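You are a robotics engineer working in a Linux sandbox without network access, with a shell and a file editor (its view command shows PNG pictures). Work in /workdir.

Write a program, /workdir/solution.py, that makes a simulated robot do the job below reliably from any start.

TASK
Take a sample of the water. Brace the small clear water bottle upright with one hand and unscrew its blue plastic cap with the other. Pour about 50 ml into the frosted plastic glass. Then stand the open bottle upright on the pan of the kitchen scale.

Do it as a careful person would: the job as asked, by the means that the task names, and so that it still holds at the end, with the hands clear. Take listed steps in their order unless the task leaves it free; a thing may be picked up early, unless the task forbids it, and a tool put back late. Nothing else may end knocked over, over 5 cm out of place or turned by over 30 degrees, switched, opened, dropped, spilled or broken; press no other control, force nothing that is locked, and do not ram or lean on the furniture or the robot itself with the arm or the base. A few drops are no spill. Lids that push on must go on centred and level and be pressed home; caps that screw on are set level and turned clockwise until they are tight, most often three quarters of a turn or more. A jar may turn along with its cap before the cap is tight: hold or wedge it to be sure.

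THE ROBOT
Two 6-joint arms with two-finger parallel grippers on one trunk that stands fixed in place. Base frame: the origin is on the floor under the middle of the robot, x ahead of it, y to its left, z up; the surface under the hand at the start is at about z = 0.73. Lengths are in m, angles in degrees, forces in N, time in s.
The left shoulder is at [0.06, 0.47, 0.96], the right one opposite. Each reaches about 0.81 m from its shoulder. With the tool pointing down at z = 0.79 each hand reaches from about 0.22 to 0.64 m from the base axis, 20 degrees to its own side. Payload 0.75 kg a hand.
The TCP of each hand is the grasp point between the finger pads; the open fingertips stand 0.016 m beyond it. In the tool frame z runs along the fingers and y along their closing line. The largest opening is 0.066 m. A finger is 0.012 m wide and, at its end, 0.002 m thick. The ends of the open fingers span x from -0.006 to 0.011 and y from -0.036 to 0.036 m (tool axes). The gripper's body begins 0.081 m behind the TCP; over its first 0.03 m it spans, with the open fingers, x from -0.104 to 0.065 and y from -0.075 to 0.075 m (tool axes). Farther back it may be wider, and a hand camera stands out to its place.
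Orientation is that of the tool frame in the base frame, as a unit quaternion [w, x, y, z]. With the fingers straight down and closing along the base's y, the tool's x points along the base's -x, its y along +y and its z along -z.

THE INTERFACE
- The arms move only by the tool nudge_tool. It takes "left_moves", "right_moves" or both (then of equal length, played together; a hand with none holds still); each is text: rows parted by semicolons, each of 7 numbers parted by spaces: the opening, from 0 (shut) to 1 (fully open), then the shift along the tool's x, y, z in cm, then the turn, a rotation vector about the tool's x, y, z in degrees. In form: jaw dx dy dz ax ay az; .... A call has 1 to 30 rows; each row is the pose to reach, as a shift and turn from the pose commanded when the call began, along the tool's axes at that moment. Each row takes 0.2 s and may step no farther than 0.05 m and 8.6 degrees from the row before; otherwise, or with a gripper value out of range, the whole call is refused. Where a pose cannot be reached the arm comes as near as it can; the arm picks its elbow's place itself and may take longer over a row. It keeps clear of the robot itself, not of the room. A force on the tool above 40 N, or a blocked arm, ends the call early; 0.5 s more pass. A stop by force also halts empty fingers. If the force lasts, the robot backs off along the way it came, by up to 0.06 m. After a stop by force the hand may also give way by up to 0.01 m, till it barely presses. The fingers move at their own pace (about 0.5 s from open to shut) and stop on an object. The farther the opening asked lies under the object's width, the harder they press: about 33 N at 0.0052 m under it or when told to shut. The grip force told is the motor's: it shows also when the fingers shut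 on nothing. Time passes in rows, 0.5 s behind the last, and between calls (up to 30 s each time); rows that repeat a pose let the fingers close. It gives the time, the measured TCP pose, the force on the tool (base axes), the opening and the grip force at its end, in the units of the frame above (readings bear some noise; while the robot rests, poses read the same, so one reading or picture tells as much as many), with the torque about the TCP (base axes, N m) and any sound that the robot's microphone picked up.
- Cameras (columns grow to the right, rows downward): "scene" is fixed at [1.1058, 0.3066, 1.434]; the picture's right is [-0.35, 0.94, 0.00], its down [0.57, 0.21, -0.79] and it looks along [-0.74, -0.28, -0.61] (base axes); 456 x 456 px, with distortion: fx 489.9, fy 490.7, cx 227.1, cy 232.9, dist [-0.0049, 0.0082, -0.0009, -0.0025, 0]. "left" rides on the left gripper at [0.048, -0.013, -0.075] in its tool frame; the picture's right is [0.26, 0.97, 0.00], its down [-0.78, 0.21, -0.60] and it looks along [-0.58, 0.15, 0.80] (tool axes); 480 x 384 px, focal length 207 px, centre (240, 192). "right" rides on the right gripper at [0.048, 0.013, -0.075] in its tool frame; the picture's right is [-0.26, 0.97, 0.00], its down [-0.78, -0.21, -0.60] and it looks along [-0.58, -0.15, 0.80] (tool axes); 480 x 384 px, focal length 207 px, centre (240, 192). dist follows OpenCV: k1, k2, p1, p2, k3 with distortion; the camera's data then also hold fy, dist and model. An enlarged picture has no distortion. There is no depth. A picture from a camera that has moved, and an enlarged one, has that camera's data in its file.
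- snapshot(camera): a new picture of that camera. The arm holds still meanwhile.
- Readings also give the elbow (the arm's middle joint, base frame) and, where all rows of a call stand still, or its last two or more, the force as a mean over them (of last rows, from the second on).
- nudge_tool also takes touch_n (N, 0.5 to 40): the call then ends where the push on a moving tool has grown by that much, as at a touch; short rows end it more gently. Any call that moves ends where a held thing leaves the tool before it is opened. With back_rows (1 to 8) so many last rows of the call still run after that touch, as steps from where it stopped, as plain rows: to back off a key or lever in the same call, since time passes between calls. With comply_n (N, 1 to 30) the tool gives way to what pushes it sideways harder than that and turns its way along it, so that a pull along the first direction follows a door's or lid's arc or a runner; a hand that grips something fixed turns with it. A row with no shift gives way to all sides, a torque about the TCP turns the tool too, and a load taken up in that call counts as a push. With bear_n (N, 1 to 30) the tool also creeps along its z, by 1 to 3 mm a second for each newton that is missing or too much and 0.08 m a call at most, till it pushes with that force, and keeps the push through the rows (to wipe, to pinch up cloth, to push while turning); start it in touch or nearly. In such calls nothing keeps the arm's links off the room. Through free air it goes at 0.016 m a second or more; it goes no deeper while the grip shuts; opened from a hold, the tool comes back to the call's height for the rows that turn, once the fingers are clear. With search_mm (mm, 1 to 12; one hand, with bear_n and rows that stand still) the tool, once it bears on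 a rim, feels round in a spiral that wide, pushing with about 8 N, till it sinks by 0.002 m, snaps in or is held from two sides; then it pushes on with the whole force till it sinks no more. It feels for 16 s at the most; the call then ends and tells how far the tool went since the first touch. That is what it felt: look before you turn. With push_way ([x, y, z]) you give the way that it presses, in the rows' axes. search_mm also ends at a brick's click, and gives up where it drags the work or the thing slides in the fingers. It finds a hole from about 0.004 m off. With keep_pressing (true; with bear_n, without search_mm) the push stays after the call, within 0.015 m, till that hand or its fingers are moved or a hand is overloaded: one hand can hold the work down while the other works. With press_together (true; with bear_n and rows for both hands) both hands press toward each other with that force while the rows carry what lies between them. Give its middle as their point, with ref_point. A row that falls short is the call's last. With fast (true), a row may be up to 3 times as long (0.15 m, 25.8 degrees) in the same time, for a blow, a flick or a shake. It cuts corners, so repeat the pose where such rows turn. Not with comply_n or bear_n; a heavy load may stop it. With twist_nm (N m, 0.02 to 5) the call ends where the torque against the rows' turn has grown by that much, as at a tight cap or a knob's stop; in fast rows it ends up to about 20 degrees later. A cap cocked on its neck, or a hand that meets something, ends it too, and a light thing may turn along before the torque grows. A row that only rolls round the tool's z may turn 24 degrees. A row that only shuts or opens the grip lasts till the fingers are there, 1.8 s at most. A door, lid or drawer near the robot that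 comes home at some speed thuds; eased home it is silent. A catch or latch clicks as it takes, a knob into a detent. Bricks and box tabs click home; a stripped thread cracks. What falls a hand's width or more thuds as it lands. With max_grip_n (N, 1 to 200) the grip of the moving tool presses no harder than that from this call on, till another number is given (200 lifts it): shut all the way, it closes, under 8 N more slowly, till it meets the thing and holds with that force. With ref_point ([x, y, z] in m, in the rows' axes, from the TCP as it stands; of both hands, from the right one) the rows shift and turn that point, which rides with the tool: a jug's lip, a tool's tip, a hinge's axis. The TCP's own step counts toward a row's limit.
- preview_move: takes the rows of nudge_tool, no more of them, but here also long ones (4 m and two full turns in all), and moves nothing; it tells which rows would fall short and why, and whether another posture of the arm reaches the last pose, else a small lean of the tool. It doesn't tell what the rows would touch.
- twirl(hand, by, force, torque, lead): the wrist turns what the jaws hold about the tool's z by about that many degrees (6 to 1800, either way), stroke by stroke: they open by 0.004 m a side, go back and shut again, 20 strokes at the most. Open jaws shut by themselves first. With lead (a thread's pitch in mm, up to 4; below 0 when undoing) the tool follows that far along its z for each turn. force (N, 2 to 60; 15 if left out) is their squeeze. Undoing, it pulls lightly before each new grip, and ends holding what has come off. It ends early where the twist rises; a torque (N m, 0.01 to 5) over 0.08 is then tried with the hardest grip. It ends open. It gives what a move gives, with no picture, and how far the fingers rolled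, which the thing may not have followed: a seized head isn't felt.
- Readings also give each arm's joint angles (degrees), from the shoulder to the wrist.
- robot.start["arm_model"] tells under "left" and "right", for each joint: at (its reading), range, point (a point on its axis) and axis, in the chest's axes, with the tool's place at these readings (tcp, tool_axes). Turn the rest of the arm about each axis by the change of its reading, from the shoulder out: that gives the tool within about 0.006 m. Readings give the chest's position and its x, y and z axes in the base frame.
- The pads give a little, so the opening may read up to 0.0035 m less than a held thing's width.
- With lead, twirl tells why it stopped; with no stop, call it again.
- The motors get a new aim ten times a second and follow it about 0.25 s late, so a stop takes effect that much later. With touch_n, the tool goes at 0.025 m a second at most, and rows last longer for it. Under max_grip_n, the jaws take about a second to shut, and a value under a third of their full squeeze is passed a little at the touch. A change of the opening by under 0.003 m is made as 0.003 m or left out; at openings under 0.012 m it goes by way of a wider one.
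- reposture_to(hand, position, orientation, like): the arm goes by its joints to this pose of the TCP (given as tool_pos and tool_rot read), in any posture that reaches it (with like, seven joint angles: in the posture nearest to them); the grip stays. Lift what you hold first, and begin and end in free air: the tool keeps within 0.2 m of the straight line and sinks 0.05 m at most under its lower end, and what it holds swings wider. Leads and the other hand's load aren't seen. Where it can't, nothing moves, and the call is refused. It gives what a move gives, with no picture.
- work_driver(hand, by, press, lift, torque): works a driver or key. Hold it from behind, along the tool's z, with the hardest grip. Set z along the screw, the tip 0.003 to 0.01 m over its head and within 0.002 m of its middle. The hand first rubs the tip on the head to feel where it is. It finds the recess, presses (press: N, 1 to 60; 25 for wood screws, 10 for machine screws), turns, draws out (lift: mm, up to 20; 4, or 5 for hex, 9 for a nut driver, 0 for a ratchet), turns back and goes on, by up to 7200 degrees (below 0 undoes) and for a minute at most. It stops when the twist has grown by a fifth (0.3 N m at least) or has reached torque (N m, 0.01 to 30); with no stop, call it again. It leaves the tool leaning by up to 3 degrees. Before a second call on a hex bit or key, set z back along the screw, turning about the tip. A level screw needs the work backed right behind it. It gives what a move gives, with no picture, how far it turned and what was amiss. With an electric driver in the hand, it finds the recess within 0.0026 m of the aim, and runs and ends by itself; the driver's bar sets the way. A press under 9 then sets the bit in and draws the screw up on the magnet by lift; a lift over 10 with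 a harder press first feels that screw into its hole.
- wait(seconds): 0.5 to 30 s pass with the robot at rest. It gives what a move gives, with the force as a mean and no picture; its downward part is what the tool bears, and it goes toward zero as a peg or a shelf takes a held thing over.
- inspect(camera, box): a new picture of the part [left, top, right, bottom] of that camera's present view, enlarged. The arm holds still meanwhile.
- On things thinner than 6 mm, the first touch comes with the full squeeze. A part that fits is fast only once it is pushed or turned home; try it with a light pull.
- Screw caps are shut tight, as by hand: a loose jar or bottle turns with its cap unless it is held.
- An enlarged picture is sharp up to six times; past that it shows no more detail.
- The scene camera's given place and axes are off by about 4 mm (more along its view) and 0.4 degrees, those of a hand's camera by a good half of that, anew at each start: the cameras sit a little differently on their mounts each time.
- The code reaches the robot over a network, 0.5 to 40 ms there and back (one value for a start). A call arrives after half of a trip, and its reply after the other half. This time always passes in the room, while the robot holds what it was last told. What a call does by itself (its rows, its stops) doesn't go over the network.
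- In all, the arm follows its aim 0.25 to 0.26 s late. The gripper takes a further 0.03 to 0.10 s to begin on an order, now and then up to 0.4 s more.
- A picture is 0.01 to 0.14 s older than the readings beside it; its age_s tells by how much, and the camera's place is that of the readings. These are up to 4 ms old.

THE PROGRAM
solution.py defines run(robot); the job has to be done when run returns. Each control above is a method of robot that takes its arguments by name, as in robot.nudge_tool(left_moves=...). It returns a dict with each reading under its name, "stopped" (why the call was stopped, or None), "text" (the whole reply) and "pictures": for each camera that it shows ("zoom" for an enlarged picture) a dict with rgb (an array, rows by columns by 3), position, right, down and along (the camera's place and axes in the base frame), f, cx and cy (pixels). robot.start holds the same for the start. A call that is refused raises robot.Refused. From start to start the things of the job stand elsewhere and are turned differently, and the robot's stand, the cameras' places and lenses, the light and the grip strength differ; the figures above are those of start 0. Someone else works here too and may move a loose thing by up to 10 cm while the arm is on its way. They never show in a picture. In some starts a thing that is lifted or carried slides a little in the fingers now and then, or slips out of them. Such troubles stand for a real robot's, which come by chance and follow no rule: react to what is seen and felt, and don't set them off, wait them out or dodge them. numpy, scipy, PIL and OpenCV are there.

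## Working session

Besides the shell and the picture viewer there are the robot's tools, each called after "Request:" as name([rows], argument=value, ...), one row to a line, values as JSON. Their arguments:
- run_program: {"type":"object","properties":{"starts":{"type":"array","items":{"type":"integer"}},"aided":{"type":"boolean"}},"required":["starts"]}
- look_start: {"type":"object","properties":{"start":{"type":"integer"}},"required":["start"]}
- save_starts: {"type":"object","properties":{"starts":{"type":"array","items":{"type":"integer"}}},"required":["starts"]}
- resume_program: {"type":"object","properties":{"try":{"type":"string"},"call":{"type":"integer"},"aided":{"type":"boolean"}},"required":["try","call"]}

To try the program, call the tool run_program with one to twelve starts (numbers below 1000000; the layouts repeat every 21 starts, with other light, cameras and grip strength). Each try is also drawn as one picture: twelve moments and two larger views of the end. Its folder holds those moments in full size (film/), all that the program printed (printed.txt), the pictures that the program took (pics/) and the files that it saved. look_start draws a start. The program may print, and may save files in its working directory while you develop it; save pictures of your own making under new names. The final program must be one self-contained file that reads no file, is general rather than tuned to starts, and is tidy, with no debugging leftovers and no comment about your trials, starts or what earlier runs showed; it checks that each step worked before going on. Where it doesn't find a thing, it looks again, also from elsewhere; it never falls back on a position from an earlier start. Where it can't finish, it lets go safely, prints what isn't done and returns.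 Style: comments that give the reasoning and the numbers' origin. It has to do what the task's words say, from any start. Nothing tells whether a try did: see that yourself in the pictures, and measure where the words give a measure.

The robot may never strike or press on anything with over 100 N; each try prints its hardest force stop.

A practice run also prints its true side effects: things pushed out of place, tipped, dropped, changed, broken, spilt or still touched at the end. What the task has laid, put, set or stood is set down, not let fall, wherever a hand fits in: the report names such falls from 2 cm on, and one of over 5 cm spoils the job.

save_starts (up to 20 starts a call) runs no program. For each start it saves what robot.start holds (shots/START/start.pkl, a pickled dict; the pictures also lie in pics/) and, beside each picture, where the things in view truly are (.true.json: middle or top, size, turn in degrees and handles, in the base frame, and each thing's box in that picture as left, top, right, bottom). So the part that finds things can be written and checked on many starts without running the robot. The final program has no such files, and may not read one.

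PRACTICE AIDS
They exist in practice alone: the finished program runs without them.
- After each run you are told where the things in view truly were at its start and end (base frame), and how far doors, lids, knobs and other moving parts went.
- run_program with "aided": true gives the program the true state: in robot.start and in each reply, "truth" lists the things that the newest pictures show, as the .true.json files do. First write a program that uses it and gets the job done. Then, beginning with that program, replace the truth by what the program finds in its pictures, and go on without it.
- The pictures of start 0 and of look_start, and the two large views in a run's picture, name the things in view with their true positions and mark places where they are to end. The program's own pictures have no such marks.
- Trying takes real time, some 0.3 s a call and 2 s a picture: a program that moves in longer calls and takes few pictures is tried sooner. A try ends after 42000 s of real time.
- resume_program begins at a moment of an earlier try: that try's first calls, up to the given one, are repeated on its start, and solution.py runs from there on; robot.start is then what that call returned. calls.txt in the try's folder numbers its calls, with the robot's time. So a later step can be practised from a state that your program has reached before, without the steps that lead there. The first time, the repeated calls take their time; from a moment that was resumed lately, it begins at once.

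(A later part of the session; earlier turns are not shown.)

```bash
cd /workdir; cat src/g_job.py
```

```text
# ---------------------------------------------------------------------------------- the job

BODY_FORCE, CAP_FORCE = 28, 25  # N: enough for a hand-tight cap, and the bottle's thin wall still springs back
GRIP_HEIGHT = 0.105  # on the label, as near the water's middle as the camera below the hand allows
GRIP_PITCH = 10  # takes the wrist 2 cm over the glass, should that stand behind the hand
CAP_REACH = 0.011  # the cap's middle beyond the TCP, so that the fingertips miss the neck's ring
LOW_CARRY = 0.013  # of the shut bottle's foot: just clear, since it hangs by its cap alone
HIGH_CARRY = 0.1  # of the open bottle's foot: 3 cm over the glass
EASY_STRETCH = 0.66  # from the left shoulder; 5 cm farther out it can stall under the full bottle
START_TILT, LAST_TILT = 40, 100  # a nearly full bottle begins to pour at 50, an empty one ends at 100
FINE_TILT = 76  # from here on the water's surface is over 70 cm2, so that small steps are needed
ENOUGH_ML = SAMPLE_ML - 4  # the least that can be added is about 8 ml
SINK = 0.006  # a thing is set down this far past where it should bear; the soft arm then presses with a few N
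STOP_LAG = 0.5  # s that water still comes: the arm's delay of 0.25, tipping back, and the fall

# A pour: the azimuth that the bottle tips toward, the tool's before it tips, and the least height of both.
Plan = collections.namedtuple("Plan", "toward azimuth floor")


def on_table(point, height=0.0):
    return np.append(point[:2], TABLE + height)


class Job:
    def __init__(self, robot):
        self.bench = Bench(robot)
        self.left, self.right, self.where = self.bench.left, self.bench.right, self.bench.where
        self.left_is_level = False
        self.hold = None  # while the left hand has the bottle
        self.spot = self.azimuth = None  # where the left hand took it, and from which way
        self.gauge = Gauge(self.bench)

    # ------------------------------------------------------------------ getting ready

    def look_round(self):
        bench = self.bench
        missing = [thing for thing in LEVEL if not bench.search("scene", thing, bench.first["scene"])]
        for arm in (self.left, self.right):
            bench.park(arm)
            bench.overviews.append(bench.snapshot(arm.side))
        bench.overviews.append(bench.snapshot("scene"))
        for thing in missing:
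            bench.locate(thing, (self.left, self.right), bench.overviews[-1])
        bench.survey(self.left, 4)
        bench.survey(self.right, 3)

    def grip_pose(self, foot, azimuth, back=0.0, rise=0.0):
        """The left hand nearly level at the bottle on this foot, its pads 5 mm past the widest line."""
        return foot + UP * (GRIP_HEIGHT + rise) + heading(azimuth) * (0.005 - back), tool_axes(azimuth, GRIP_PITCH)

    def way_in(self, table, foot, spare):
        """The best azimuth for the left hand to come to a bottle on this foot or leave it, and its worth.

        The worth is the hand's clearance up to 28 mm, less a little for a turned wrist.
        """
        best = (None, 0.0)
        for swivel in (0, 10, -10, 20, -20, 30, -30):
            azimuth = self.left.bearing(foot) + swivel
            low = [self.grip_pose(foot, azimuth, back) for back in (0.0, 0.045, 0.09)]
            high = [self.grip_pose(foot, azimuth, rise=HIGH_CARRY), self.grip_pose(foot, azimuth, 0.14, 0.2)]
            worth = min(0.028, *(table.clearance(place + HAND @ axes.T) for place, axes in low)) - 0.0002 * abs(swivel)
            if worth > best[1] and self.left.solve(low + high, self.left.posture(foot, -50), spare):
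                best = (azimuth, worth)
        return best

    def approach(self, table, cap, wanted):
        """The way in to the bottle under this cap, if it is worth enough and the cap can be turned there."""
        if self.right.from_above(cap + UP * 0.09, spare=6) is not None:
            azimuth, worth = self.way_in(table, on_table(cap), spare=8)
            if worth > wanted:
                return azimuth, worth
        return None, -np.inf

    def overstretch(self, point):
        return max(0.0, gap_on_table(point, self.left.shoulder) - EASY_STRETCH)

    def work_spot(self, table):
        """The nearest bare spot, with a clear way to it, where both hands can work on the bottle."""
        cap, best = self.where("cap"), (None, -np.inf)
        spots = level_grid(REACH_MIDDLE, REACH_HALF, LEVEL["cap"], 0.025).reshape(-1, 3)
        spots = spots[(table.room(spots) > BOTTLE_RADIUS + 0.035) & (gap_on_table(spots, self.right.shoulder) < 0.52)
                      & (gap_on_table(spots, self.left.shoulder) < 0.74)]
        for spot in spots[np.argsort(gap_on_table(spots, cap))]:
            # 1 cm of clearance is worth a way of 25 cm, or 5 cm of overstretch.
            toll = 0.04 * gap_on_table(spot, cap) + 0.2 * self.overstretch(spot)
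            way = table.room(np.linspace(cap, spot, 30))
            if 0.028 - toll > best[1] and way.min() > min(BOTTLE_RADIUS + 0.02, way[0] - 0.003):
                worth = self.approach(table, spot, 0.008)[1] - toll
                if worth > best[1]:
                    best = (spot, worth)
        if best[0] is None:
            raise Unfinished("there is no free spot where both hands reach the bottle")
        return best[0]

    def take_cap(self, pitch, roll, force):
        """Shut the right hand on the cap, correcting by its camera on the way down.

        Returns False, with the hand above the bottle, if the cap is not where it was expected.
        """
        arm, bench, planned = self.right, self.bench, self.where("cap")
        above = arm.from_above(planned + UP * 0.1, pitch, roll)
        if above is None:
            return False
        arm.glide(above)
        axes = arm.pose(above)[1]
        for rise in (0.1, 0.04, 0.0):
            arm.move(self.where("cap") - axes[:, 2] * CAP_REACH + UP * rise * 0.9, axes, step=0.012)
            arm.settle(0.001 + 0.04 * rise)
            if not bench.sight("right", "cap", half=0.04) or gap_on_table(self.where("cap"), planned) > 0.025:
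                arm.move(*arm.pose(above))
                return False
        arm.move(self.where("cap") - axes[:, 2] * CAP_REACH, axes)
        arm.settle()
        arm.grip(force)
        if not self.holds_cap():
            arm.release()
            arm.move(*arm.pose(above))
            return False
        return True

    def holds_cap(self):
        return abs(self.right.gap - 2 * CAP_RADIUS) < 0.006

    def move_bottle(self, spot):
        """Carry the shut bottle by its cap, just clear of the table."""
        arm, cap = self.right, self.where("cap")
        # A leaning hand reaches farther; it leans enough to keep the elbow well bent, if it can.
        pitch = next((pitch for spare, flattest in ((35, 55), (10, 40)) for pitch in range(90, flattest - 1, -5)
                      if all(arm.from_above(end + UP * 0.1, pitch, spare=spare) is not None for end in (cap, spot))),
                     None)
        if pitch is None:
            raise Unfinished("the bottle is out of the right hand's reach")
        if not self.take_cap(pitch, 0, CAP_FORCE):
            return
        axes = tool_axes(arm.bearing(spot), pitch)
        place = spot - axes[:, 2] * CAP_REACH
        try:
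            arm.shift(UP * LOW_CARRY, step=0.005)
            arm.settle(0.003)
            arm.move(place + UP * LOW_CARRY, axes, step=0.012)
            arm.settle(0.003)
            arm.move(place - UP * SINK, step=0.004, free=False)
            arm.sink()
        finally:
            arm.release()
            place, axes = arm.pose()
            self.bench.calibration.new_spot("cap", place + axes[:, 2] * CAP_REACH)
            arm.shift(UP * 0.06, step=0.015)
        self.bench.sight("right", "cap")

    # ------------------------------------------------------------------ bracing and opening

    def level_left_hand(self, azimuth):
        """Turn the left hand from pointing down to level, high above the table."""
        arm, place = self.left, on_table(self.left.shoulder + 0.46 * heading(azimuth / 2), SAFE_HEIGHT - TABLE + 0.03)
        arm.swing(arm.solve([(place, tool_axes(azimuth / 2, GRIP_PITCH))], arm.posture(place, -50))[0])
        self.left_is_level = True

    def sight_label(self, foot):
        """The foot of the upright bottle whose label the left camera shows near this foot; or None."""
        view = self.bench.snapshot("left")
        for aside in (0.0, 0.015, -0.015):
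            label, share = fit_label(view, foot + UP * LABEL_MIDDLE + aside * self.left.pose()[1][:, 1])
            if share > 0.55 and gap_on_table(label, foot) < 0.03 and abs(label[2] - LABEL_MIDDLE - foot[2]) < 0.009:
                return np.append(label[:2], foot[2])
        return None

    def close_on_bottle(self, foot, azimuth):
        """Come up to the bottle, steering by its label, and shut the left hand. False if it is not there."""
        arm = self.left
        for back in (0.09, 0.06):
            arm.move(*self.grip_pose(foot, azimuth, back), step=0.02)
            arm.settle(0.002)
            foot = self.sight_label(foot)
            if foot is None:
                return False
        arm.move(*self.grip_pose(foot, azimuth, 0.055))
        arm.settle(0.0008)
        arm.move(*self.grip_pose(foot, azimuth), step=0.006)
        arm.grip(BODY_FORCE)
        # The thin wall gives by about 1 cm under the pads.
        if not 0.042 < arm.gap < 2 * BOTTLE_RADIUS + 0.002:
            arm.release()
            arm.move(*self.grip_pose(foot, azimuth, 0.09), step=0.008)
            return False
        self.hold, self.spot, self.azimuth = Hold(self.bench, foot), foot, azimuth
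        return True

    def grip_bottle(self, azimuth):
        """Bring the left hand down behind the bottle and take it, unless something has moved meanwhile."""
        arm, bench = self.left, self.bench
        foot, glass = on_table(self.where("cap")), self.where("glass")
        if not self.left_is_level:
            self.level_left_hand(azimuth)
        waiting = arm.solve([self.grip_pose(foot, azimuth, 0.14, 0.2)], arm.posture(foot, -50))[0]
        arm.glide(waiting)
        try:
            arm.move(*self.grip_pose(foot, azimuth, 0.14, 0.12), step=0.02)  # the camera level with the cap
            bench.sight("scene", "glass", half=0.11)
            if (bench.sight("left", "cap") and gap_on_table(self.where("cap"), foot) < 0.02
                    and gap_on_table(self.where("glass"), glass) < 0.015):
                self.close_on_bottle(on_table(self.where("cap")), azimuth)
        finally:
            if self.hold is None:
                arm.release()
                arm.move(*arm.pose(waiting))

    def brace(self):
        """End with the left hand holding the bottle on the table, where the right can reach its cap."""
        wanted, slack = 0.016, 0.02
        for _ in range(6):
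            self.bench.locate("cap", (self.right,))
            self.bench.locate("glass", (self.right,))
            table = FreeTable(self.bench)
            azimuth = self.approach(table, self.where("cap"), wanted)[0]
            if azimuth is None or self.overstretch(self.where("cap")) > slack:
                if self.left_is_level:
                    self.level_left_hand(0.0)
                try:
                    self.move_bottle(self.work_spot(table))
                finally:
                    self.bench.park(self.right)
                wanted, slack = 0.005, 0.09  # there is no better spot than this one
            else:
                self.grip_bottle(azimuth)
                if self.hold:
                    return
        raise Unfinished("the left hand gets no hold of the bottle")

    def unscrew(self):
        """Turn the cap left by nearly the wrist's whole range, till a light pull lifts it off."""
        arm, loose = self.right, False
        self.bench.calibration.new_spot("cap", self.spot)  # the grip may have shifted it a little
        for force in (CAP_FORCE, CAP_FORCE, 33, 33, 33):  # 33 N is all that the fingers have
            if not self.take_cap(90, -160, force):
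                if loose:
                    print("the cap has slipped out of the right hand")
                    return
                continue
            place, axes = arm.pose(arm.aim)
            try:
                # The thread lifts the cap by about 2.5 mm in a turn.
                arm.follow([(place + UP * 0.0025 * angle / 360, rotation(UP * np.radians(angle)) @ axes)
                            for angle in np.linspace(0, 320, 44)[1:]], free=False)
                before, held = arm.pose()[0], self.left.pose()[0]
                arm.shift(UP * 0.014, step=0.003, free=False)
                if self.holds_cap() and (arm.pose()[0] - before - (self.left.pose()[0] - held))[2] > 0.007:
                    loose = True
                    arm.shift(UP * 0.05, step=0.012)
                    if self.holds_cap():
                        return
                else:
                    arm.move(before, step=0.004, free=False)
            except Interrupted as trouble:
                print("gripping the cap anew:", trouble)
            arm.release()
            arm.move(place + UP * 0.09)
        raise Unfinished("the cap does not come off")

    def lay_cap_down(self):
        """Set the cap on bare table, far enough off for the hand's camera mount to miss the bottle."""
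        arm, table, bottle = self.right, FreeTable(self.bench), self.spot
        if not self.holds_cap():
            return self.bench.park(arm)
        spots = level_grid(REACH_MIDDLE, REACH_HALF, TABLE + CAP_HEIGHT / 2 + CAP_REACH, 0.02).reshape(-1, 3)
        reach = gap_on_table(spots, arm.shoulder)
        spots = spots[(reach > 0.3) & (reach < 0.5) & (spots[:, 0] > 0.31) & (gap_on_table(spots, bottle) > 0.2)
                      & (spots[:, 1] < bottle[1])]
        spot = spots[np.argmax(np.minimum(table.room(spots), 0.13) - 0.1 * gap_on_table(spots, bottle))]
        if table.room(spot) < 0.05:
            raise Unfinished("there is no room for the cap")
        arm.glide(arm.from_above(on_table(spot, BOTTLE_HEIGHT + 0.07)))
        arm.move(spot + UP * 0.02)
        arm.settle(0.003)
        arm.move(spot + UP * 0.002, step=0.005, free=False)
        arm.sink()
        arm.release()
        self.bench.park(arm)

    # ------------------------------------------------------------------ the open bottle

    def standing(self, foot, azimuth, plumb=1.0):
        """The left tool's pose for the bottle's foot at a place, with this share of its lean taken out."""
        axes = tool_axes(azimuth, GRIP_PITCH)
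        axes = rotation(plumb * Rotation.align_vectors([UP], [axes @ self.hold.axis])[0].as_rotvec()) @ axes
        return foot - axes @ self.hold.foot, axes

    def held_foot(self):
        place, axes = self.left.pose()
        return place + axes @ self.hold.foot

    def carry(self, foot, azimuth, step=0.016, free=True):
        """Move the open bottle, as plumb as the wrist can make it. At 8 cm a second the water stays calm."""
        for plumb in (1.0, 0.7, 0.4):
            with contextlib.suppress(Unreachable):
                return self.left.move(*self.standing(foot, azimuth, plumb), step=step, turn=4, free=free)
        self.left.move(*self.standing(foot, azimuth, 0.0), step=step, turn=4, free=free)

    def check_hold(self):
        self.hold.update()
        if not self.hold.firm:
            raise Interrupted("the bottle has slipped")

    def drawn_in(self, foot):
        """The place toward the left shoulder where lifting gets easy, or as far as the table is bare."""
        way = foot - np.linspace(0, self.overstretch(foot), 8)[:, None] * heading(self.left.bearing(foot))
        bare = np.append(FreeTable(self.bench).room(way[1:]) > BOTTLE_RADIUS + 0.012, False)
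        return way[np.argmin(bare)]

    def lift(self):
        """Raise the open bottle, looking at its seat on the way, and take it anew if it has slipped."""
        for _ in range(6):
            if self.hold is None and not self.close_on_bottle(self.spot, self.azimuth):
                raise Unfinished("the bottle does not stand where it left the hand")
            try:
                self.check_hold()
                for height in (0.03, HIGH_CARRY):
                    foot = self.held_foot()
                    if foot[2] < TABLE + height - 0.01:
                        self.carry(on_table(self.drawn_in(foot), height), azimuth_of(self.left.pose()[1][:, 2]))
                        self.left.settle(0.004)
                        self.check_hold()
                return
            except Interrupted as trouble:
                print("taking the bottle anew:", trouble)
                self.put_back()
        raise Unfinished("the bottle cannot be lifted in a firm hold")

    def set_down(self, foot, azimuth):
        """Lower the bottle till its foot bears, and let go."""
        arm, height = self.left, self.held_foot()[2] - foot[2]
        if height > 0.03:
            self.carry(foot + UP * 0.025, azimuth)
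            arm.settle(0.002)
        self.carry(foot - UP * SINK, azimuth, step=0.004, free=False)
        arm.sink()
        self.let_go_of_bottle()

    def let_go_of_bottle(self):
        """Open the left hand and draw it straight back, as the fingers clear the wall by only 2 mm."""
        self.left.release()
        self.hold = None
        self.left.shift(-0.09 * heading(azimuth_of(self.left.pose(self.left.aim)[1][:, 2])) + UP * 0.005, step=0.008)

    def put_back(self):
        """Stand the bottle where it was taken from, if the left hand still has it."""
        self.hold.update()
        if self.left.gap < MOUTH_RADIUS:
            return self.let_go_of_bottle()
        foot = self.held_foot()
        if gap_on_table(foot, self.spot) > 0.03:
            for place in (foot, self.spot):
                self.carry(on_table(place, HIGH_CARRY), self.azimuth)
        self.set_down(self.spot, self.azimuth)

    def withdraw(self):
        """Take the empty left hand up and back, clear of everything."""
        place, axes = self.left.pose(self.left.aim)
        self.left.move(on_table(place - 0.04 * axes[:, 2], SAFE_HEIGHT - TABLE))

    # ------------------------------------------------------------------ pouring

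    def load(self):
        """Points of the left hand and round the held bottle's foot, in the tool's axes."""
        return np.vstack([HAND, self.hold.foot + ring(BOTTLE_RADIUS, count=16) @ self.standing(UP, 0.0)[1]])

    def pouring(self, plan, tilt):
        """The left tool's pose for the bottle tilted by so much with its lip over the glass."""
        way = heading(plan.toward)
        turn = rotation(np.cross(UP, way) * np.radians(tilt))
        axes = turn @ self.standing(UP, plan.azimuth)[1]
        lip = axes @ self.hold.mouth() + turn @ way * MOUTH_RADIUS
        # The lip keeps 26 mm above the rim, or as much more as keeps hand and foot above the plan's
        # floor. It stops short of the middle by what the stream arcs forward, at 0.09 m/s.
        fall = max(0.026, plan.floor + lip[2] - (self.load() @ axes[2]).min() - GLASS_HEIGHT)
        return on_table(self.where("glass"), GLASS_HEIGHT + fall) - way * 0.09 * np.sqrt(2 * fall / 9.81) - lip, axes

    def beside_glass(self, plan):
        """The foot's place and the tool's azimuth from which the bottle is tipped."""
        return on_table(self.where("glass"), HIGH_CARRY) - 0.075 * heading(plan.toward), plan.azimuth

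    def plan_pour(self):
        """A way to pour that clears everything with the lip low, and the right arm's joints to watch it.

        The bottle tips to the hand's right, by a roll of the wrist, and lies on the lower finger.
        Tipping it forward as well raises the gripper's rail, but only the pads' friction holds it that
        way, and from about 30 degrees on it would swivel between them.
        """
        table, glass, load, choices = FreeTable(self.bench), self.where("glass"), self.load(), []
        for swivel, forward, floor in itertools.product(range(-36, 61, 12), (0, 12), (0.033, 0.048, 0.065)):
            azimuth = self.left.bearing(glass) + swivel
            plan = Plan(azimuth - 90 + forward, azimuth, floor)
            poses = [self.pouring(plan, tilt) for tilt in (START_TILT, 55, 70, 85, LAST_TILT)]
            room = min(table.clearance(place + load @ axes.T) for place, axes in poses)
            if room > 0.012:
                toll = 0.3 * poses[3][0][2] + 0.00005 * abs(swivel) + 0.0002 * forward
                choices.append((min(room, 0.015) - toll, plan, [self.standing(*self.beside_glass(plan))] + poses))
        for _, plan, poses in sorted(choices, key=lambda choice: -choice[0]):
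            if self.left.solve(poses, self.left.posture(glass, -50), spare=8):
                lookout = self.lookout(plan)
                if lookout is not None:
                    return plan, lookout
        raise Unfinished("the hands cannot pour and watch where the glass stands")

    def lookout(self, plan):
        """Joints that give the right camera a clear view of the glass past the left hand; or None.

        From 53 degrees above, the opening shows the far wall right down to the floor. For a far
        glass the hand has to point forward, and then rolls to turn its camera down.
        """
        arm, choices = self.right, []
        middle = on_table(self.where("glass"), 0.03)
        poses = [self.standing(*self.beside_glass(plan))] + [self.pouring(plan, tilt) for tilt in (START_TILT, 60, 80, 90)]
        left = cKDTree(np.vstack([place + HAND @ axes.T for place, axes in poses]))
        for swivel, pitch, roll in itertools.product(range(-20, 61, 10), range(90, 10, -10), (0, -90, 90, -160, 160)):
            sight = tool_axes(arm.bearing(middle) + swivel, 53)[:, 2]
            eye = middle - 0.36 * sight
            axes = tool_axes(arm.bearing(eye), pitch) @ rotation(UP * np.radians(roll))
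            place = eye - axes @ arm.eye
            view = np.linalg.norm(np.cross(left.data - middle, sight), axis=1).min()
            if view > 0.025 and sight @ axes @ arm.eye_axes[:, 2] > np.cos(np.radians(33)):
                apart = left.query(place + HAND @ axes.T)[0].min()
                toll = 0.0001 * abs(swivel) + 0.00002 * (90 - pitch + abs(roll))
                choices += [(min(view, 0.045) + min(apart, 0.06) - toll, place, axes, roll)] * int(apart > 0.035)
        for spare, (_, place, axes, roll) in itertools.product((30, 4), sorted(choices, key=lambda choice: -choice[0])):
            path = arm.solve([(place, axes)], arm.posture(place, 60, roll), spare)
            if path and self.bench.in_sight(arm, path[0], "glass"):
                return path[0]
        return None

    def pour(self):
        """Bring the bottle and the right camera to the glass, fill that, and right the bottle again."""
        bench = self.bench
        if self.gauge.volume > ENOUGH_ML:
            return
        self.lift()
        bench.search("scene", "glass")
        glass, (plan, lookout) = self.where("glass"), self.plan_pour()
        self.carry(*self.beside_glass(plan))
        try:
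            self.right.glide(lookout)
            self.right.settle(0.004)
            if not bench.search("right", "glass"):
                bench.locate("glass", (self.right,))
                raise Interrupted("the glass was not under the bottle")
            if gap_on_table(self.where("glass"), glass) > 0.015:
                raise Interrupted("the glass has moved")
            self.check_hold()
            try:
                self.left.move(*self.pouring(plan, START_TILT), step=0.012, turn=5)
                self.left.settle(0.003)
                self.gauge.aim()
                print(f"poured {self.fill(plan):.0f} ml")
            finally:
                self.tip_back(plan, START_TILT)
                self.carry(*self.beside_glass(plan))
        finally:
            bench.park(self.right)

    def tip_back(self, plan, tilt):
        """Come back to this tilt by 7 degrees a row, with the lip kept over the glass for the last drops."""
        now = np.degrees(np.arccos(min(1.0, (self.left.pose(self.left.aim)[1] @ self.hold.axis)[2])))
        if now > tilt + 1:
            tilts = np.linspace(now, tilt, int(np.ceil((now - tilt) / 7.5)) + 1)[1:]
            self.left.follow([self.pouring(plan, each) for each in tilts], hold=0)

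    def tip_on(self, plan, tilt):
        """Tip on from this tilt, step by step, till the water is about to reach the mark; returns that tilt.

        Past the first drops each degree lets up to 15 ml more out, and 4 degrees give 10 ml a second.
        """
        stepped, flow = self.bench.now, 0.0
        while tilt < LAST_TILT:
            if flow < 1:
                self.check_hold()
                self.hold.sight_mouth()
            volume, flow = self.gauge.read()
            missing = SAMPLE_ML - volume
            if missing < 2 + flow * STOP_LAG:  # running water reads about 2 ml low
                return tilt
            if flow < 1 or (missing > 4 * flow and self.bench.now > stepped + 1):
                tilt += 2 if missing > 25 and tilt < FINE_TILT else 1
                self.left.follow([self.pouring(plan, tilt)], hold=0)
                stepped = self.bench.now
            else:
                self.bench.pause(0.1)
        raise Unfinished(f"the bottle gave only {self.gauge.volume:.0f} ml")

    def fill(self, plan):
        """Pour, read the calm water, and top it up if it falls short; returns the ml."""
        tilt = START_TILT
        for _ in range(4):
            tilt = max(self.tip_on(plan, tilt) - 14, START_TILT - 10)  # far enough back to stop the stream at once
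            self.tip_back(plan, tilt)
            volume = self.gauge.at_rest()
            if volume > ENOUGH_ML:
                break
        return volume

    # ------------------------------------------------------------------ finishing

    def stand_on_scale(self):
        bench = self.bench
        self.lift()
        try:
            bench.locate("scale", (self.right,))
        except Lost:
            print("the left arm hides the scale; going by where it was last seen")
        pan = self.where("scale")
        azimuth = self.way_in(FreeTable(bench), pan, spare=4)[0]
        if azimuth is None:
            raise Unfinished("the left hand has no way to the scale")
        self.carry(on_table(pan, HIGH_CARRY), azimuth)
        self.check_hold()
        bench.sight("scene", "scale", half=0.11)
        if gap_on_table(self.where("scale"), pan) > 0.015:
            raise Interrupted("the scale has moved")
        self.spot, self.azimuth = self.where("scale"), azimuth
        self.set_down(self.spot, azimuth)
        self.left.move(*self.grip_pose(self.spot, azimuth, 0.09))
        foot = self.sight_label(self.spot)
        self.withdraw()
        if foot is None:
            raise Unfinished("the bottle is not seen upright on the pan")

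    def give_up(self):
        """Set down whatever is held and take the hands away, as far as that can be done."""
        def clear_right_hand():
            if self.hold and self.holds_cap():
                self.lay_cap_down()
            self.right.release()
            self.bench.park(self.right)

        def clear_left_hand():
            if self.hold:
                self.put_back()
            self.withdraw()

        for step in (clear_right_hand, clear_left_hand):
            try:
                persist(step)
            except Unfinished as trouble:
                print("a hand could not be cleared:", trouble)


def persist(step, tries=5):
    """Do a step, and begin it again whenever it is interrupted."""
    for _ in range(tries - 1):
        try:
            return step()
        except Interrupted as trouble:
            print("trying again:", trouble)
    return step()


def run(robot):
    job = Job(robot)
    steps = {"finding the things": job.look_round, "bracing the bottle": job.brace,
             "unscrewing the cap": job.unscrew, "laying the cap down": job.lay_cap_down,
             "pouring the sample": job.pour, "standing the bottle on the scale": job.stand_on_scale}
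    for done, step in enumerate(steps.values()):
        try:
            persist(step)
        except Exception as trouble:  # whatever went wrong, the bottle must not stay in the air
            print(f"giving up: {trouble}. Not done: {', '.join(list(steps)[done:])}")
            return job.give_up()
    print("done")
```

```bash
cd /workdir; cat src/c_arm.py src/e_bench.py
```

```text
# ---------------------------------------------------------------------------------- the arms

JOINTS = [0, 1, 3, 4, 5, 6]  # the third of the seven joints told is a dummy
WRIST_PITCH = 4

# Friction holds a joint till its command is this far ahead (half the width of its dead band).
# These are the low ends of what the readings show, since too much would overshoot.
DEAD_BAND = np.radians([0.1, 0.9, 0.35, 0.15, 0.2, 0.15])
SAG = np.radians([0.0, -1.2, 0.0, 0.0, 0.0, 0.0])  # the middle of that band under the arm's weight
SAG_RANGE = np.radians([[-1.5, -4.6, -2.5, -1.5, -1.5, -1.5], [1.5, 0.0, 1.0, 1.5, 1.5, 1.5]])  # from empty to loaded
STILL = np.radians(0.12)  # a joint that is to move less than this keeps its side of the band


class Interrupted(Unfinished):
    """A step was cut short and may be begun again."""


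class Overloaded(Interrupted):
    """A move was stopped by the force reading."""


class Unreachable(Interrupted):
    """A move cannot be made from here."""


class Arm:
    """One arm, commanded in true poses: the readings' errors and the joints' lag are made up for."""

    def __init__(self, bench, side):
        self.bench, self.side = bench, side
        start = bench.robot.start
        model, chest = start["arm_model"][side], np.array(start["chest position"])
        self.zero, self.limits = np.radians(model["at"])[JOINTS], np.radians(model["range"])[JOINTS]
        self.pivots, self.spins = np.array(model["point"])[JOINTS] + chest, unit(np.array(model["axis"])[JOINTS])
        self.tcp = np.array(model["tcp"]) + chest
        self.tool = Rotation.from_matrix(np.transpose(model["tool_axes"])).as_matrix()
        self.shoulder = self.pivots[1]
        self.error = np.zeros(len(ARM_SPREAD))  # kept up to date by Calibration
        self.read(start)
        self.aim, self.sag, self.way = self.joints, SAG.copy(), np.zeros(6)
        self.commanded, self.opening = None, 1.0
        view, (place, axes) = View(start["pictures"][side]), self.chain(self.joints)[:2]
        self.eye, self.eye_axes = (view.position - place) @ axes, axes.T @ view.axes

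    def read(self, reply):
        """Take in the readings. The joints are told to 0.1 degree only; the pose refines them."""
        w, x, y, z = reply[self.side + "_tool_rot"]
        self.joints = self.inverse(np.array(reply[self.side + "_tool_pos"]),
                                   Rotation.from_quat([x, y, z, w]).as_matrix(),
                                   np.radians(reply[self.side + "_joint angles"])[JOINTS])[0]
        self.gap, self.force = reply[self.side + "_finger_gap"], reply[self.side + "_contact_force"]

    def chain(self, joints, error=None):
        """The tool's place and axes, and each joint's axis and pivot: as read, or with an error."""
        turn, shift = np.eye(3), np.zeros(3)
        if error is not None:
            joints, turn = joints + error[:6], rotation([error[6], error[7], 0])
            shift = self.shoulder - turn @ self.shoulder + error[8:11]
        spins, pivots = np.empty((6, 3)), np.empty((6, 3))
        for i in range(6):
            spins[i], pivots[i] = turn @ self.spins[i], turn @ self.pivots[i] + shift
            turn = turn @ rotation(self.spins[i] * (joints[i] - self.zero[i]))
            shift = pivots[i] - turn @ self.pivots[i]
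        return turn @ self.tcp + shift, turn @ self.tool, spins, pivots

    def inverse(self, place, axes, joints, error=None):
        """Joints for a pose by damped least squares, and what is left over (a radian as 0.2 m)."""
        for _ in range(40):
            at, turned, spins, pivots = self.chain(joints, error)
            miss = np.append(place - at, 0.2 * cv2.Rodrigues(axes @ turned.T)[0])
            if np.linalg.norm(miss) < 3e-5:
                break
            jacobian = np.vstack([np.cross(spins, at - pivots).T, 0.2 * spins.T])
            step = jacobian.T @ np.linalg.solve(jacobian @ jacobian.T + 2e-5 * np.eye(6), miss)
            joints = np.clip(joints + step * min(1.0, 0.4 / np.abs(step).max()), *self.limits.T)
        return joints, np.linalg.norm(miss)

    def pose(self, joints=None):
        """The tool's true place and axes, now or at given joints."""
        return self.chain(self.joints if joints is None else joints, self.error)[:2]

    def bearing(self, point):
        return azimuth_of(point - self.shoulder)

    def posture(self, point, wrist_pitch, roll=0.0):
        """Rough joints for reaching toward a point, to start a search from."""
        return np.radians([self.bearing(point) * np.sign(self.spins[0, 2]), 25, 95, 0, wrist_pitch,
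                           roll * np.sign(self.spins[5] @ self.tool[:, 2])])

    def from_above(self, place, pitch=90.0, roll=0.0, spare=0.0):
        """Joints that point the tool down and outward at a place, the wrist rolled left; or None."""
        path = self.solve([(place, tool_axes(self.bearing(place), pitch))], self.posture(place, 60), spare)
        if path is None:
            return None
        _, axes, spins, _ = self.chain(path[0])
        return np.append(path[0][:5], np.radians(roll) * -np.sign(spins[5] @ axes[:, 2]))

    def solve(self, poses, seed=None, spare=0.0):
        """Joints for a row of true poses, or None unless all can be followed in one posture.

        The robot drops rows where the wrist or the elbow is nearly straight, so both keep 12
        degrees from that; spare adds to the margins when a plan has to allow for corrections.
        """
        joints, path = self.aim if seed is None else seed, []
        bent = np.sign(joints[WRIST_PITCH])
        for place, axes in poses:
            joints, miss = self.inverse(place, axes, joints, self.error)
            room = np.degrees(np.minimum(joints - self.limits[:, 0], self.limits[:, 1] - joints))
            if (miss > 5e-4 or room.min() < 3 + spare / 2 or room[2] < 12 + spare
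                    or np.degrees(joints[WRIST_PITCH]) * bent < 12 + spare):
                return None
            path.append(joints)
        return path

    def play(self, path, free=True):
        """Go through these joint angles, and take a move through free air up again if force stops it.

        At a long stretch the joints' friction alone can read as the 40 N that stop a move.
        """
        for _ in range(2 if free else 0):
            try:
                return self.steer(path, free)
            except Overloaded:
                path = path[np.argmin(np.abs(path - self.joints).max(axis=1)):]
        return self.steer(path, free)

    def steer(self, path, free):
        """Go through these joint angles, one to a row, with the command ahead by each joint's lag.

        Only a move in free air tells of that lag; what one in touch misses by is left alone.
        """
        if self.commanded is None:
            self.swing(self.joints)
        began, steady, steps, pose = self.joints, self.joints if free else self.aim, [], self.commanded
        for joints in path:
            moving = np.abs(joints - steady) > STILL
            self.way = np.where(moving, np.sign(joints - steady), self.way)
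            steady = np.where(moving, joints, steady)
            # Crossing the dead band lengthens a row, which may step 0.05 m and 8.6 degrees at most.
            steps += between(pose, self.chain(joints + self.sag + self.way * DEAD_BAND)[:2], 0.048, 8.3)
            pose = steps[-1]
        self.aim = path[-1]
        for first in range(0, len(steps), 30):
            self.send(steps[first:first + 30])
        # What a joint has missed by shows its sag, if it has moved or is yet to start moving.
        miss = self.aim - self.joints
        telling = (miss * self.way > 0) | ((self.joints - began) * self.way > STILL)
        self.sag = np.clip(self.sag + 0.8 * miss * telling * free, *SAG_RANGE)

    def send(self, poses, **options):
        origin, frame = self.commanded
        rows = [[self.opening, *(100 * (place - origin) @ frame), *np.degrees(rotation_vector(frame.T @ axes))]
                for place, axes in poses]
        text = "; ".join(" ".join(f"{value:.3f}" for value in row) for row in rows)
        reply = self.bench.call("nudge_tool", **{self.side + "_moves": text}, **options)
        self.commanded = poses[-1]
        # Under load and at full reach the tool trails by up to 7 cm; more means that rows were dropped.
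        astray = np.linalg.norm(self.chain(self.joints)[0] - poses[-1][0]) > 0.1
        self.check(reply["stopped"] or ("it fell short" if astray else None))

    def check(self, stopped):
        if stopped:
            self.commanded, self.aim = None, self.joints
            raise (Overloaded if "force" in stopped else Interrupted)(f"the {self.side} arm stopped: {stopped}")

    def swing(self, joints):
        """Go by the joints, through a straight wrist if need be; this also resets the command."""
        place, axes = self.chain(joints + self.sag)[:2]
        x, y, z, w = Rotation.from_matrix(axes).as_quat().tolist()
        reply = self.bench.call("reposture_to", hand=self.side, position=place.tolist(), orientation=[w, x, y, z],
                                like=np.insert(np.degrees(joints), 2, 0.0).tolist())
        self.check(reply["stopped"])
        self.commanded, self.aim, self.way = (place, axes), joints, np.zeros(6)

    def follow(self, poses, hold=1, free=True):
        path = self.solve(poses)
        if path is None:
            raise Unreachable(f"the {self.side} arm cannot reach {np.round(poses[-1][0], 2)}")
        self.play(path + path[-1:] * hold, free)

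    def move(self, place, axes=None, step=0.025, turn=6.0, free=True):
        """Go straight to a true pose, by at most step and turn in each row of 0.2 s."""
        start = self.pose(self.aim)
        self.follow(between(start, (place, start[1] if axes is None else axes), step, turn), free=free)

    def shift(self, offset, step=0.025, free=True):
        self.move(self.pose(self.aim)[0] + offset, step=step, free=free)

    def glide(self, joints):
        """Go by the joints without changing posture, which takes the tool round the shoulder."""
        count = int(np.degrees(np.abs(joints - self.aim) * [2.2, 2.2, 1.6, 1, 1, 1]).max() / 7) + 1
        self.play(list(np.linspace(self.aim, joints, count + 1)[1:]) + [joints])

    def off_aim(self):
        return self.pose()[0] - self.pose(self.aim)[0]

    def settle(self, within=0.0012):
        """Repeat the aim till the joints have come to it."""
        for _ in range(6):
            if np.linalg.norm(self.off_aim()) < within and np.abs(self.joints - self.aim).max() < 0.012:
                return
            self.play([self.aim] * 2)

    def sink(self):
        """Press on while friction holds the tool well above its aim; going down, that reads as 12 N at most."""
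        for _ in range(4):
            if self.off_aim()[2] > 0.012 and self.force[2] < 12:
                self.play([self.aim] * 2)

    def fingers(self, opening, rows, **options):
        """Move the fingers with the arm's command left as it is."""
        if self.commanded is None:
            self.swing(self.joints)
        self.opening = opening
        self.send([self.commanded] * rows, **options)

    def grip(self, force):
        self.fingers(0.0, 8, max_grip_n=force)  # that takes 1 s under a force limit, and may begin 0.5 s late

    def release(self):
        self.fingers(1.0, 5)


def between(start, end, step, turn):
    """Poses along the straight way from one pose to another, the last one included."""
    shift, spin = end[0] - start[0], rotation_vector(end[1] @ start[1].T)
    count = int(max(np.linalg.norm(shift) / step, np.degrees(np.linalg.norm(spin)) / turn)) + 1
    return [(start[0] + shift * k / count, rotation(spin * k / count) @ start[1]) for k in range(1, count + 1)]


# ---------------------------------------------------------------------------------- looking round

SAFE_HEIGHT = TABLE + 0.30  # clears the bottle by 9 cm, which allows for an uncalibrated hand
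OUTLINE_RADIUS = {"cap": CAP_RADIUS, "glass": GLASS_RIM_RADIUS, "scale": SCALE_LENGTH / 2}


class Lost(Unfinished):
    """No camera shows a thing."""


class Bench:
    """The robot, and what it knows of the table."""

    def __init__(self, robot):
        self.robot, self.clock = robot, robot.start["time_s"] - time.process_time()
        self.left, self.right = Arm(self, "left"), Arm(self, "right")
        self.arms = {"left": self.left, "right": self.right}
        self.calibration = Calibration(self.arms)
        self.where = self.calibration.where
        self.first = {name: self.view(name, picture) for name, picture in robot.start["pictures"].items()}
        self.overviews = list(self.first.values())

    def call(self, control, **arguments):
        try:
            reply = getattr(self.robot, control)(**arguments)
        except self.robot.Refused as refusal:
            raise Interrupted(f"{control} was refused: {refusal}") from None
        self.clock += 0.02  # a middling trip over the network; pictures come without the time
        if "time_s" in reply:
            self.clock = reply["time_s"] - time.process_time()
            for arm in self.arms.values():
                arm.read(reply)
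        return reply

    @property
    def now(self):
        """The room's time, which runs on while the program computes."""
        return self.clock + time.process_time()

    def pause(self, seconds):
        time.sleep(seconds)
        self.clock += seconds

    def view(self, camera, picture):
        view = View(picture, camera)
        if camera in self.arms:  # the arm may have crept since its last reading
            arm = self.arms[camera]
            axes = view.read_axes @ arm.eye_axes.T
            view.joints = arm.inverse(view.read_position - axes @ arm.eye, axes, arm.joints)[0]
        return self.calibration.correct(view)

    def outlook(self, camera, joints=None):
        """A camera's geometry, now or at given joints, without taking a picture."""
        view = copy.copy(self.first[camera])
        if camera in self.arms:
            arm = self.arms[camera]
            view.joints = arm.joints if joints is None else joints
            place, axes = arm.chain(view.joints)[:2]
            view.read_position, view.read_axes = place + axes @ arm.eye, axes @ arm.eye_axes
        return self.calibration.correct(view)

    def snapshot(self, camera):
        return self.view(camera, self.call("snapshot", camera=camera)["pictures"][camera])

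    def close_up(self, camera, point, half):
        """An enlarged picture that reaches half to each side of a point; None if that is out of view."""
        view = self.outlook(camera)
        if not view.shows(point):
            return None
        pixel, reach = view.project(point), max(half * view.f / view.depth(point), 24)
        box = np.clip([pixel - reach, pixel + reach], 0, view.size).astype(int).ravel().tolist()
        return self.view(camera, self.call("inspect", camera=camera, box=box)["pictures"]["zoom"])

    def in_sight(self, arm, joints, thing):
        """Whether the hand's camera would show the thing whole, past or between the open fingers."""
        points = self.where(thing) + ring(OUTLINE_RADIUS[thing] + 0.012, count=8)
        place, axes = arm.pose(joints)
        rays = (points - place) @ axes - arm.eye
        at_tips = arm.eye + rays * (FINGERTIP[2] - arm.eye[2]) / np.maximum(rays[:, 2:], 1e-4)
        free = (np.abs(at_tips[:, 1]) < FINGERTIP[1] - 0.003) | (at_tips[:, 0] > FINGERTIP[0] + 0.006)
        return np.all(free & self.outlook(arm.side, joints).shows(points))

    def sight(self, camera, thing, near=None, half=0.05):
        """Look for a thing round a place, by default its last one, and take the sighting in."""
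        near = self.where(thing) if near is None else near
        view = self.close_up(camera, near, OUTLINE_RADIUS[thing] + half + 0.01)
        point = None if view is None else find(view, thing, near, half)
        if point is not None:
            self.calibration.add(view, thing, point)
        return point is not None

    def search(self, camera, thing, view=None):
        """Look for a thing at its last place, then as far round that as two moves of 10 cm may take it."""
        known = thing in self.calibration.spots
        if known and self.sight(camera, thing):
            return True
        middle, half = (self.where(thing)[:2], np.full(2, 0.2)) if known else (REACH_MIDDLE, REACH_HALF)
        tried = []
        for guess in GUESS[thing](view or self.snapshot(camera), middle, half):
            if len(tried) < 4 and np.all(np.abs(guess[:2] - middle) < half) and all(
                    gap_on_table(guess, other) > 0.03 for other in tried):
                if self.sight(camera, thing, guess):
                    return True
                tried.append(guess)
        return False

    def locate(self, thing, arms, view=None):
        """Find a thing with the scene camera, or else from above with these free hands."""
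        if self.search("scene", thing, view):
            return
        for arm in arms:
            inward = arm.bearing(np.append(REACH_MIDDLE, 0))
            if thing in self.calibration.spots:
                inward = arm.bearing(self.where(thing))
            for swivel, reach, pitch in ((0, 0.45, 90), (0, 0.58, 65), (-22, 0.5, 75), (22, 0.5, 75)):
                place = np.append((arm.shoulder + reach * heading(inward + swivel))[:2], SAFE_HEIGHT + 0.04)
                joints = arm.from_above(place, pitch)
                if joints is not None and self.clear_of_other_hand(arm, place):
                    arm.glide(joints)
                    if self.search(arm.side, thing):
                        self.park(arm)
                        return
            self.park(arm)
        raise Lost(f"the {thing} is nowhere to be seen")

    def clear_of_other_hand(self, arm, place):
        """A hand with its camera reaches 0.13 m from its axis."""
        other = self.left if arm is self.right else self.right
        return gap_on_table(place, other.pose()[0]) > 0.29

    def park(self, arm):
        """Raise a hand that points down and draw it in, where it hides least from the scene camera."""
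        place, axes = arm.pose(arm.aim)
        raised = np.append(place[:2], SAFE_HEIGHT)
        if place[2] < SAFE_HEIGHT - 0.03 and arm.solve([(raised, axes)]):
            arm.move(raised)
        eye, outward = self.outlook("scene").position, np.sign(arm.shoulder[1])
        lines = [unit(self.where(thing) - eye) for thing in self.calibration.spots] or [unit(UP * TABLE - eye)]

        def openness(joints):
            place, _, _, pivots = arm.chain(joints)
            parts = np.array([place, (place + pivots[4]) / 2, pivots[4], pivots[3], pivots[2]]) - eye
            return min(0.17, min(np.linalg.norm(np.cross(parts, line), axis=1).min() for line in lines))

        places = [np.append((arm.shoulder + 0.3 * heading(outward * swivel))[:2], SAFE_HEIGHT + 0.02)
                  for swivel in (-10, 15, 40, 65)]
        arm.glide(max((arm.from_above(place) for place in places), key=openness))

    def survey(self, arm, views):
        """Calibrate a hand by looking at cap and glass from the postures that tell the most."""
        cap, glass = arm.bearing(self.where("cap")), arm.bearing(self.where("glass"))
        choices = []
        for bearing, (reach, pitch) in itertools.product(
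                np.linspace(min(cap, glass) - 10, max(cap, glass) + 10, 5),
                ((0.32, 90), (0.42, 90), (0.51, 90), (0.45, 65), (0.6, 65))):
            place = np.append((arm.shoulder + reach * heading(bearing))[:2], SAFE_HEIGHT)
            joints = arm.from_above(place, pitch, spare=5)
            if joints is not None and self.clear_of_other_hand(arm, place):
                choices += [np.append(joints[:5], np.radians(roll)) for roll in range(-135, 136, 45)]
        for _ in range(views + 3):
            seen = [[thing for thing in ("cap", "glass") if self.in_sight(arm, joints, thing)] for joints in choices]
            best = np.argmax([self.calibration.worth(arm, *choice) for choice in zip(choices, seen)])
            arm.glide(choices.pop(best))
            self.overviews.append(self.snapshot(arm.side))
            self.calibration.add_fingertips(self.overviews[-1])
            found = False
            for thing in seen[best]:
                # The fixed camera first: a thing that someone has moved must not pass for an arm's error.
                self.sight("scene", thing, half=0.11)
                found |= self.sight(arm.side, thing, half=0.07)
            views -= found
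            if views == 0:
                return self.park(arm)
        raise Unfinished(f"the {arm.side} camera does not show cap and glass well enough to guide the hand")


class FreeTable:
    """Where the table is bare: some picture shows wood there. Anything else counts as a thing."""

    CELL = 0.01

    def __init__(self, bench):
        self.glass = bench.where("glass")
        self.grid = level_grid(REACH_MIDDLE, REACH_HALF + 0.1, TABLE, self.CELL)
        bare = np.zeros(self.grid.shape[:2], bool)
        for view in bench.overviews:
            _, warmth, seen = table_colours(bench.calibration.correct(view), self.grid)
            near = np.linalg.norm(self.grid - view.position, axis=-1) < (2.0 if view.camera == "scene" else 0.65)
            bare |= seen & near & (warmth > 0.5) & (warmth < 1.45)  # yellow paint is twice as warm
        # The bottle is going to leave its spot, and glass and scale are reckoned with by their shapes.
        bare |= (gap_on_table(self.grid, bench.where("cap")) < 0.06) | (gap_on_table(self.grid, self.glass) < 0.05)
        bare = cv2.morphologyEx(np.uint8(bare), cv2.MORPH_CLOSE, np.ones((2, 2), np.uint8))
        low = bare | (gap_on_table(self.grid, bench.where("scale")) < 0.165)
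        self.to_any, self.to_tall = (cv2.distanceTransform(mask, cv2.DIST_L2, 5) * self.CELL for mask in (bare, low))

    def look_up(self, distances, points):
        cells = np.round((points[..., :2] - self.grid[0, 0, :2]) / self.CELL).astype(int)
        cells = np.clip(cells, 0, np.array(distances.shape) - 1)
        return distances[cells[..., 0], cells[..., 1]]

    def room(self, points):
        """How far it is from points on the table to the nearest thing."""
        return np.minimum(self.look_up(self.to_any, points), gap_on_table(points, self.glass) - GLASS_RIM_RADIUS)

    def clearance(self, points):
        """How near points in the air come to anything; things not known are taken as 5 cm high."""
        x, z = points[:, 0], points[:, 2]
        return min(np.min(z - LEVEL["scale"]),
                   np.maximum(x - 0.19, z - 0.855).min(),  # the robot's own platform
                   np.maximum(gap_on_table(points, self.glass) - GLASS_RIM_RADIUS, z - LEVEL["glass"]).min(),
                   np.maximum(self.look_up(self.to_tall, points) - self.CELL, z - TABLE - 0.05).min())


def box_points(x, y, z):
    return np.array(list(itertools.product(*(np.linspace(low, high, int((high - low) / 0.03) + 2)
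                                             for low, high in (x, y, z)))))


# Fingers, their rail, the camera, the bracket that stands out opposite, and the wrist, in tool axes.
HAND = np.vstack([box_points((-0.012, 0.012), (-0.05, 0.05), (-0.06, 0.016)),
                  box_points((-0.026, 0.026), (-0.075, 0.075), (-0.111, -0.06)),
                  box_points((0.026, 0.065), (-0.026, 0.026), (-0.1, -0.07)),
                  box_points((-0.104, -0.04), (-0.03, 0.03), (-0.135, -0.081)),
                  box_points((-0.035, 0.035), (-0.04, 0.04), (-0.24, -0.13))])
```

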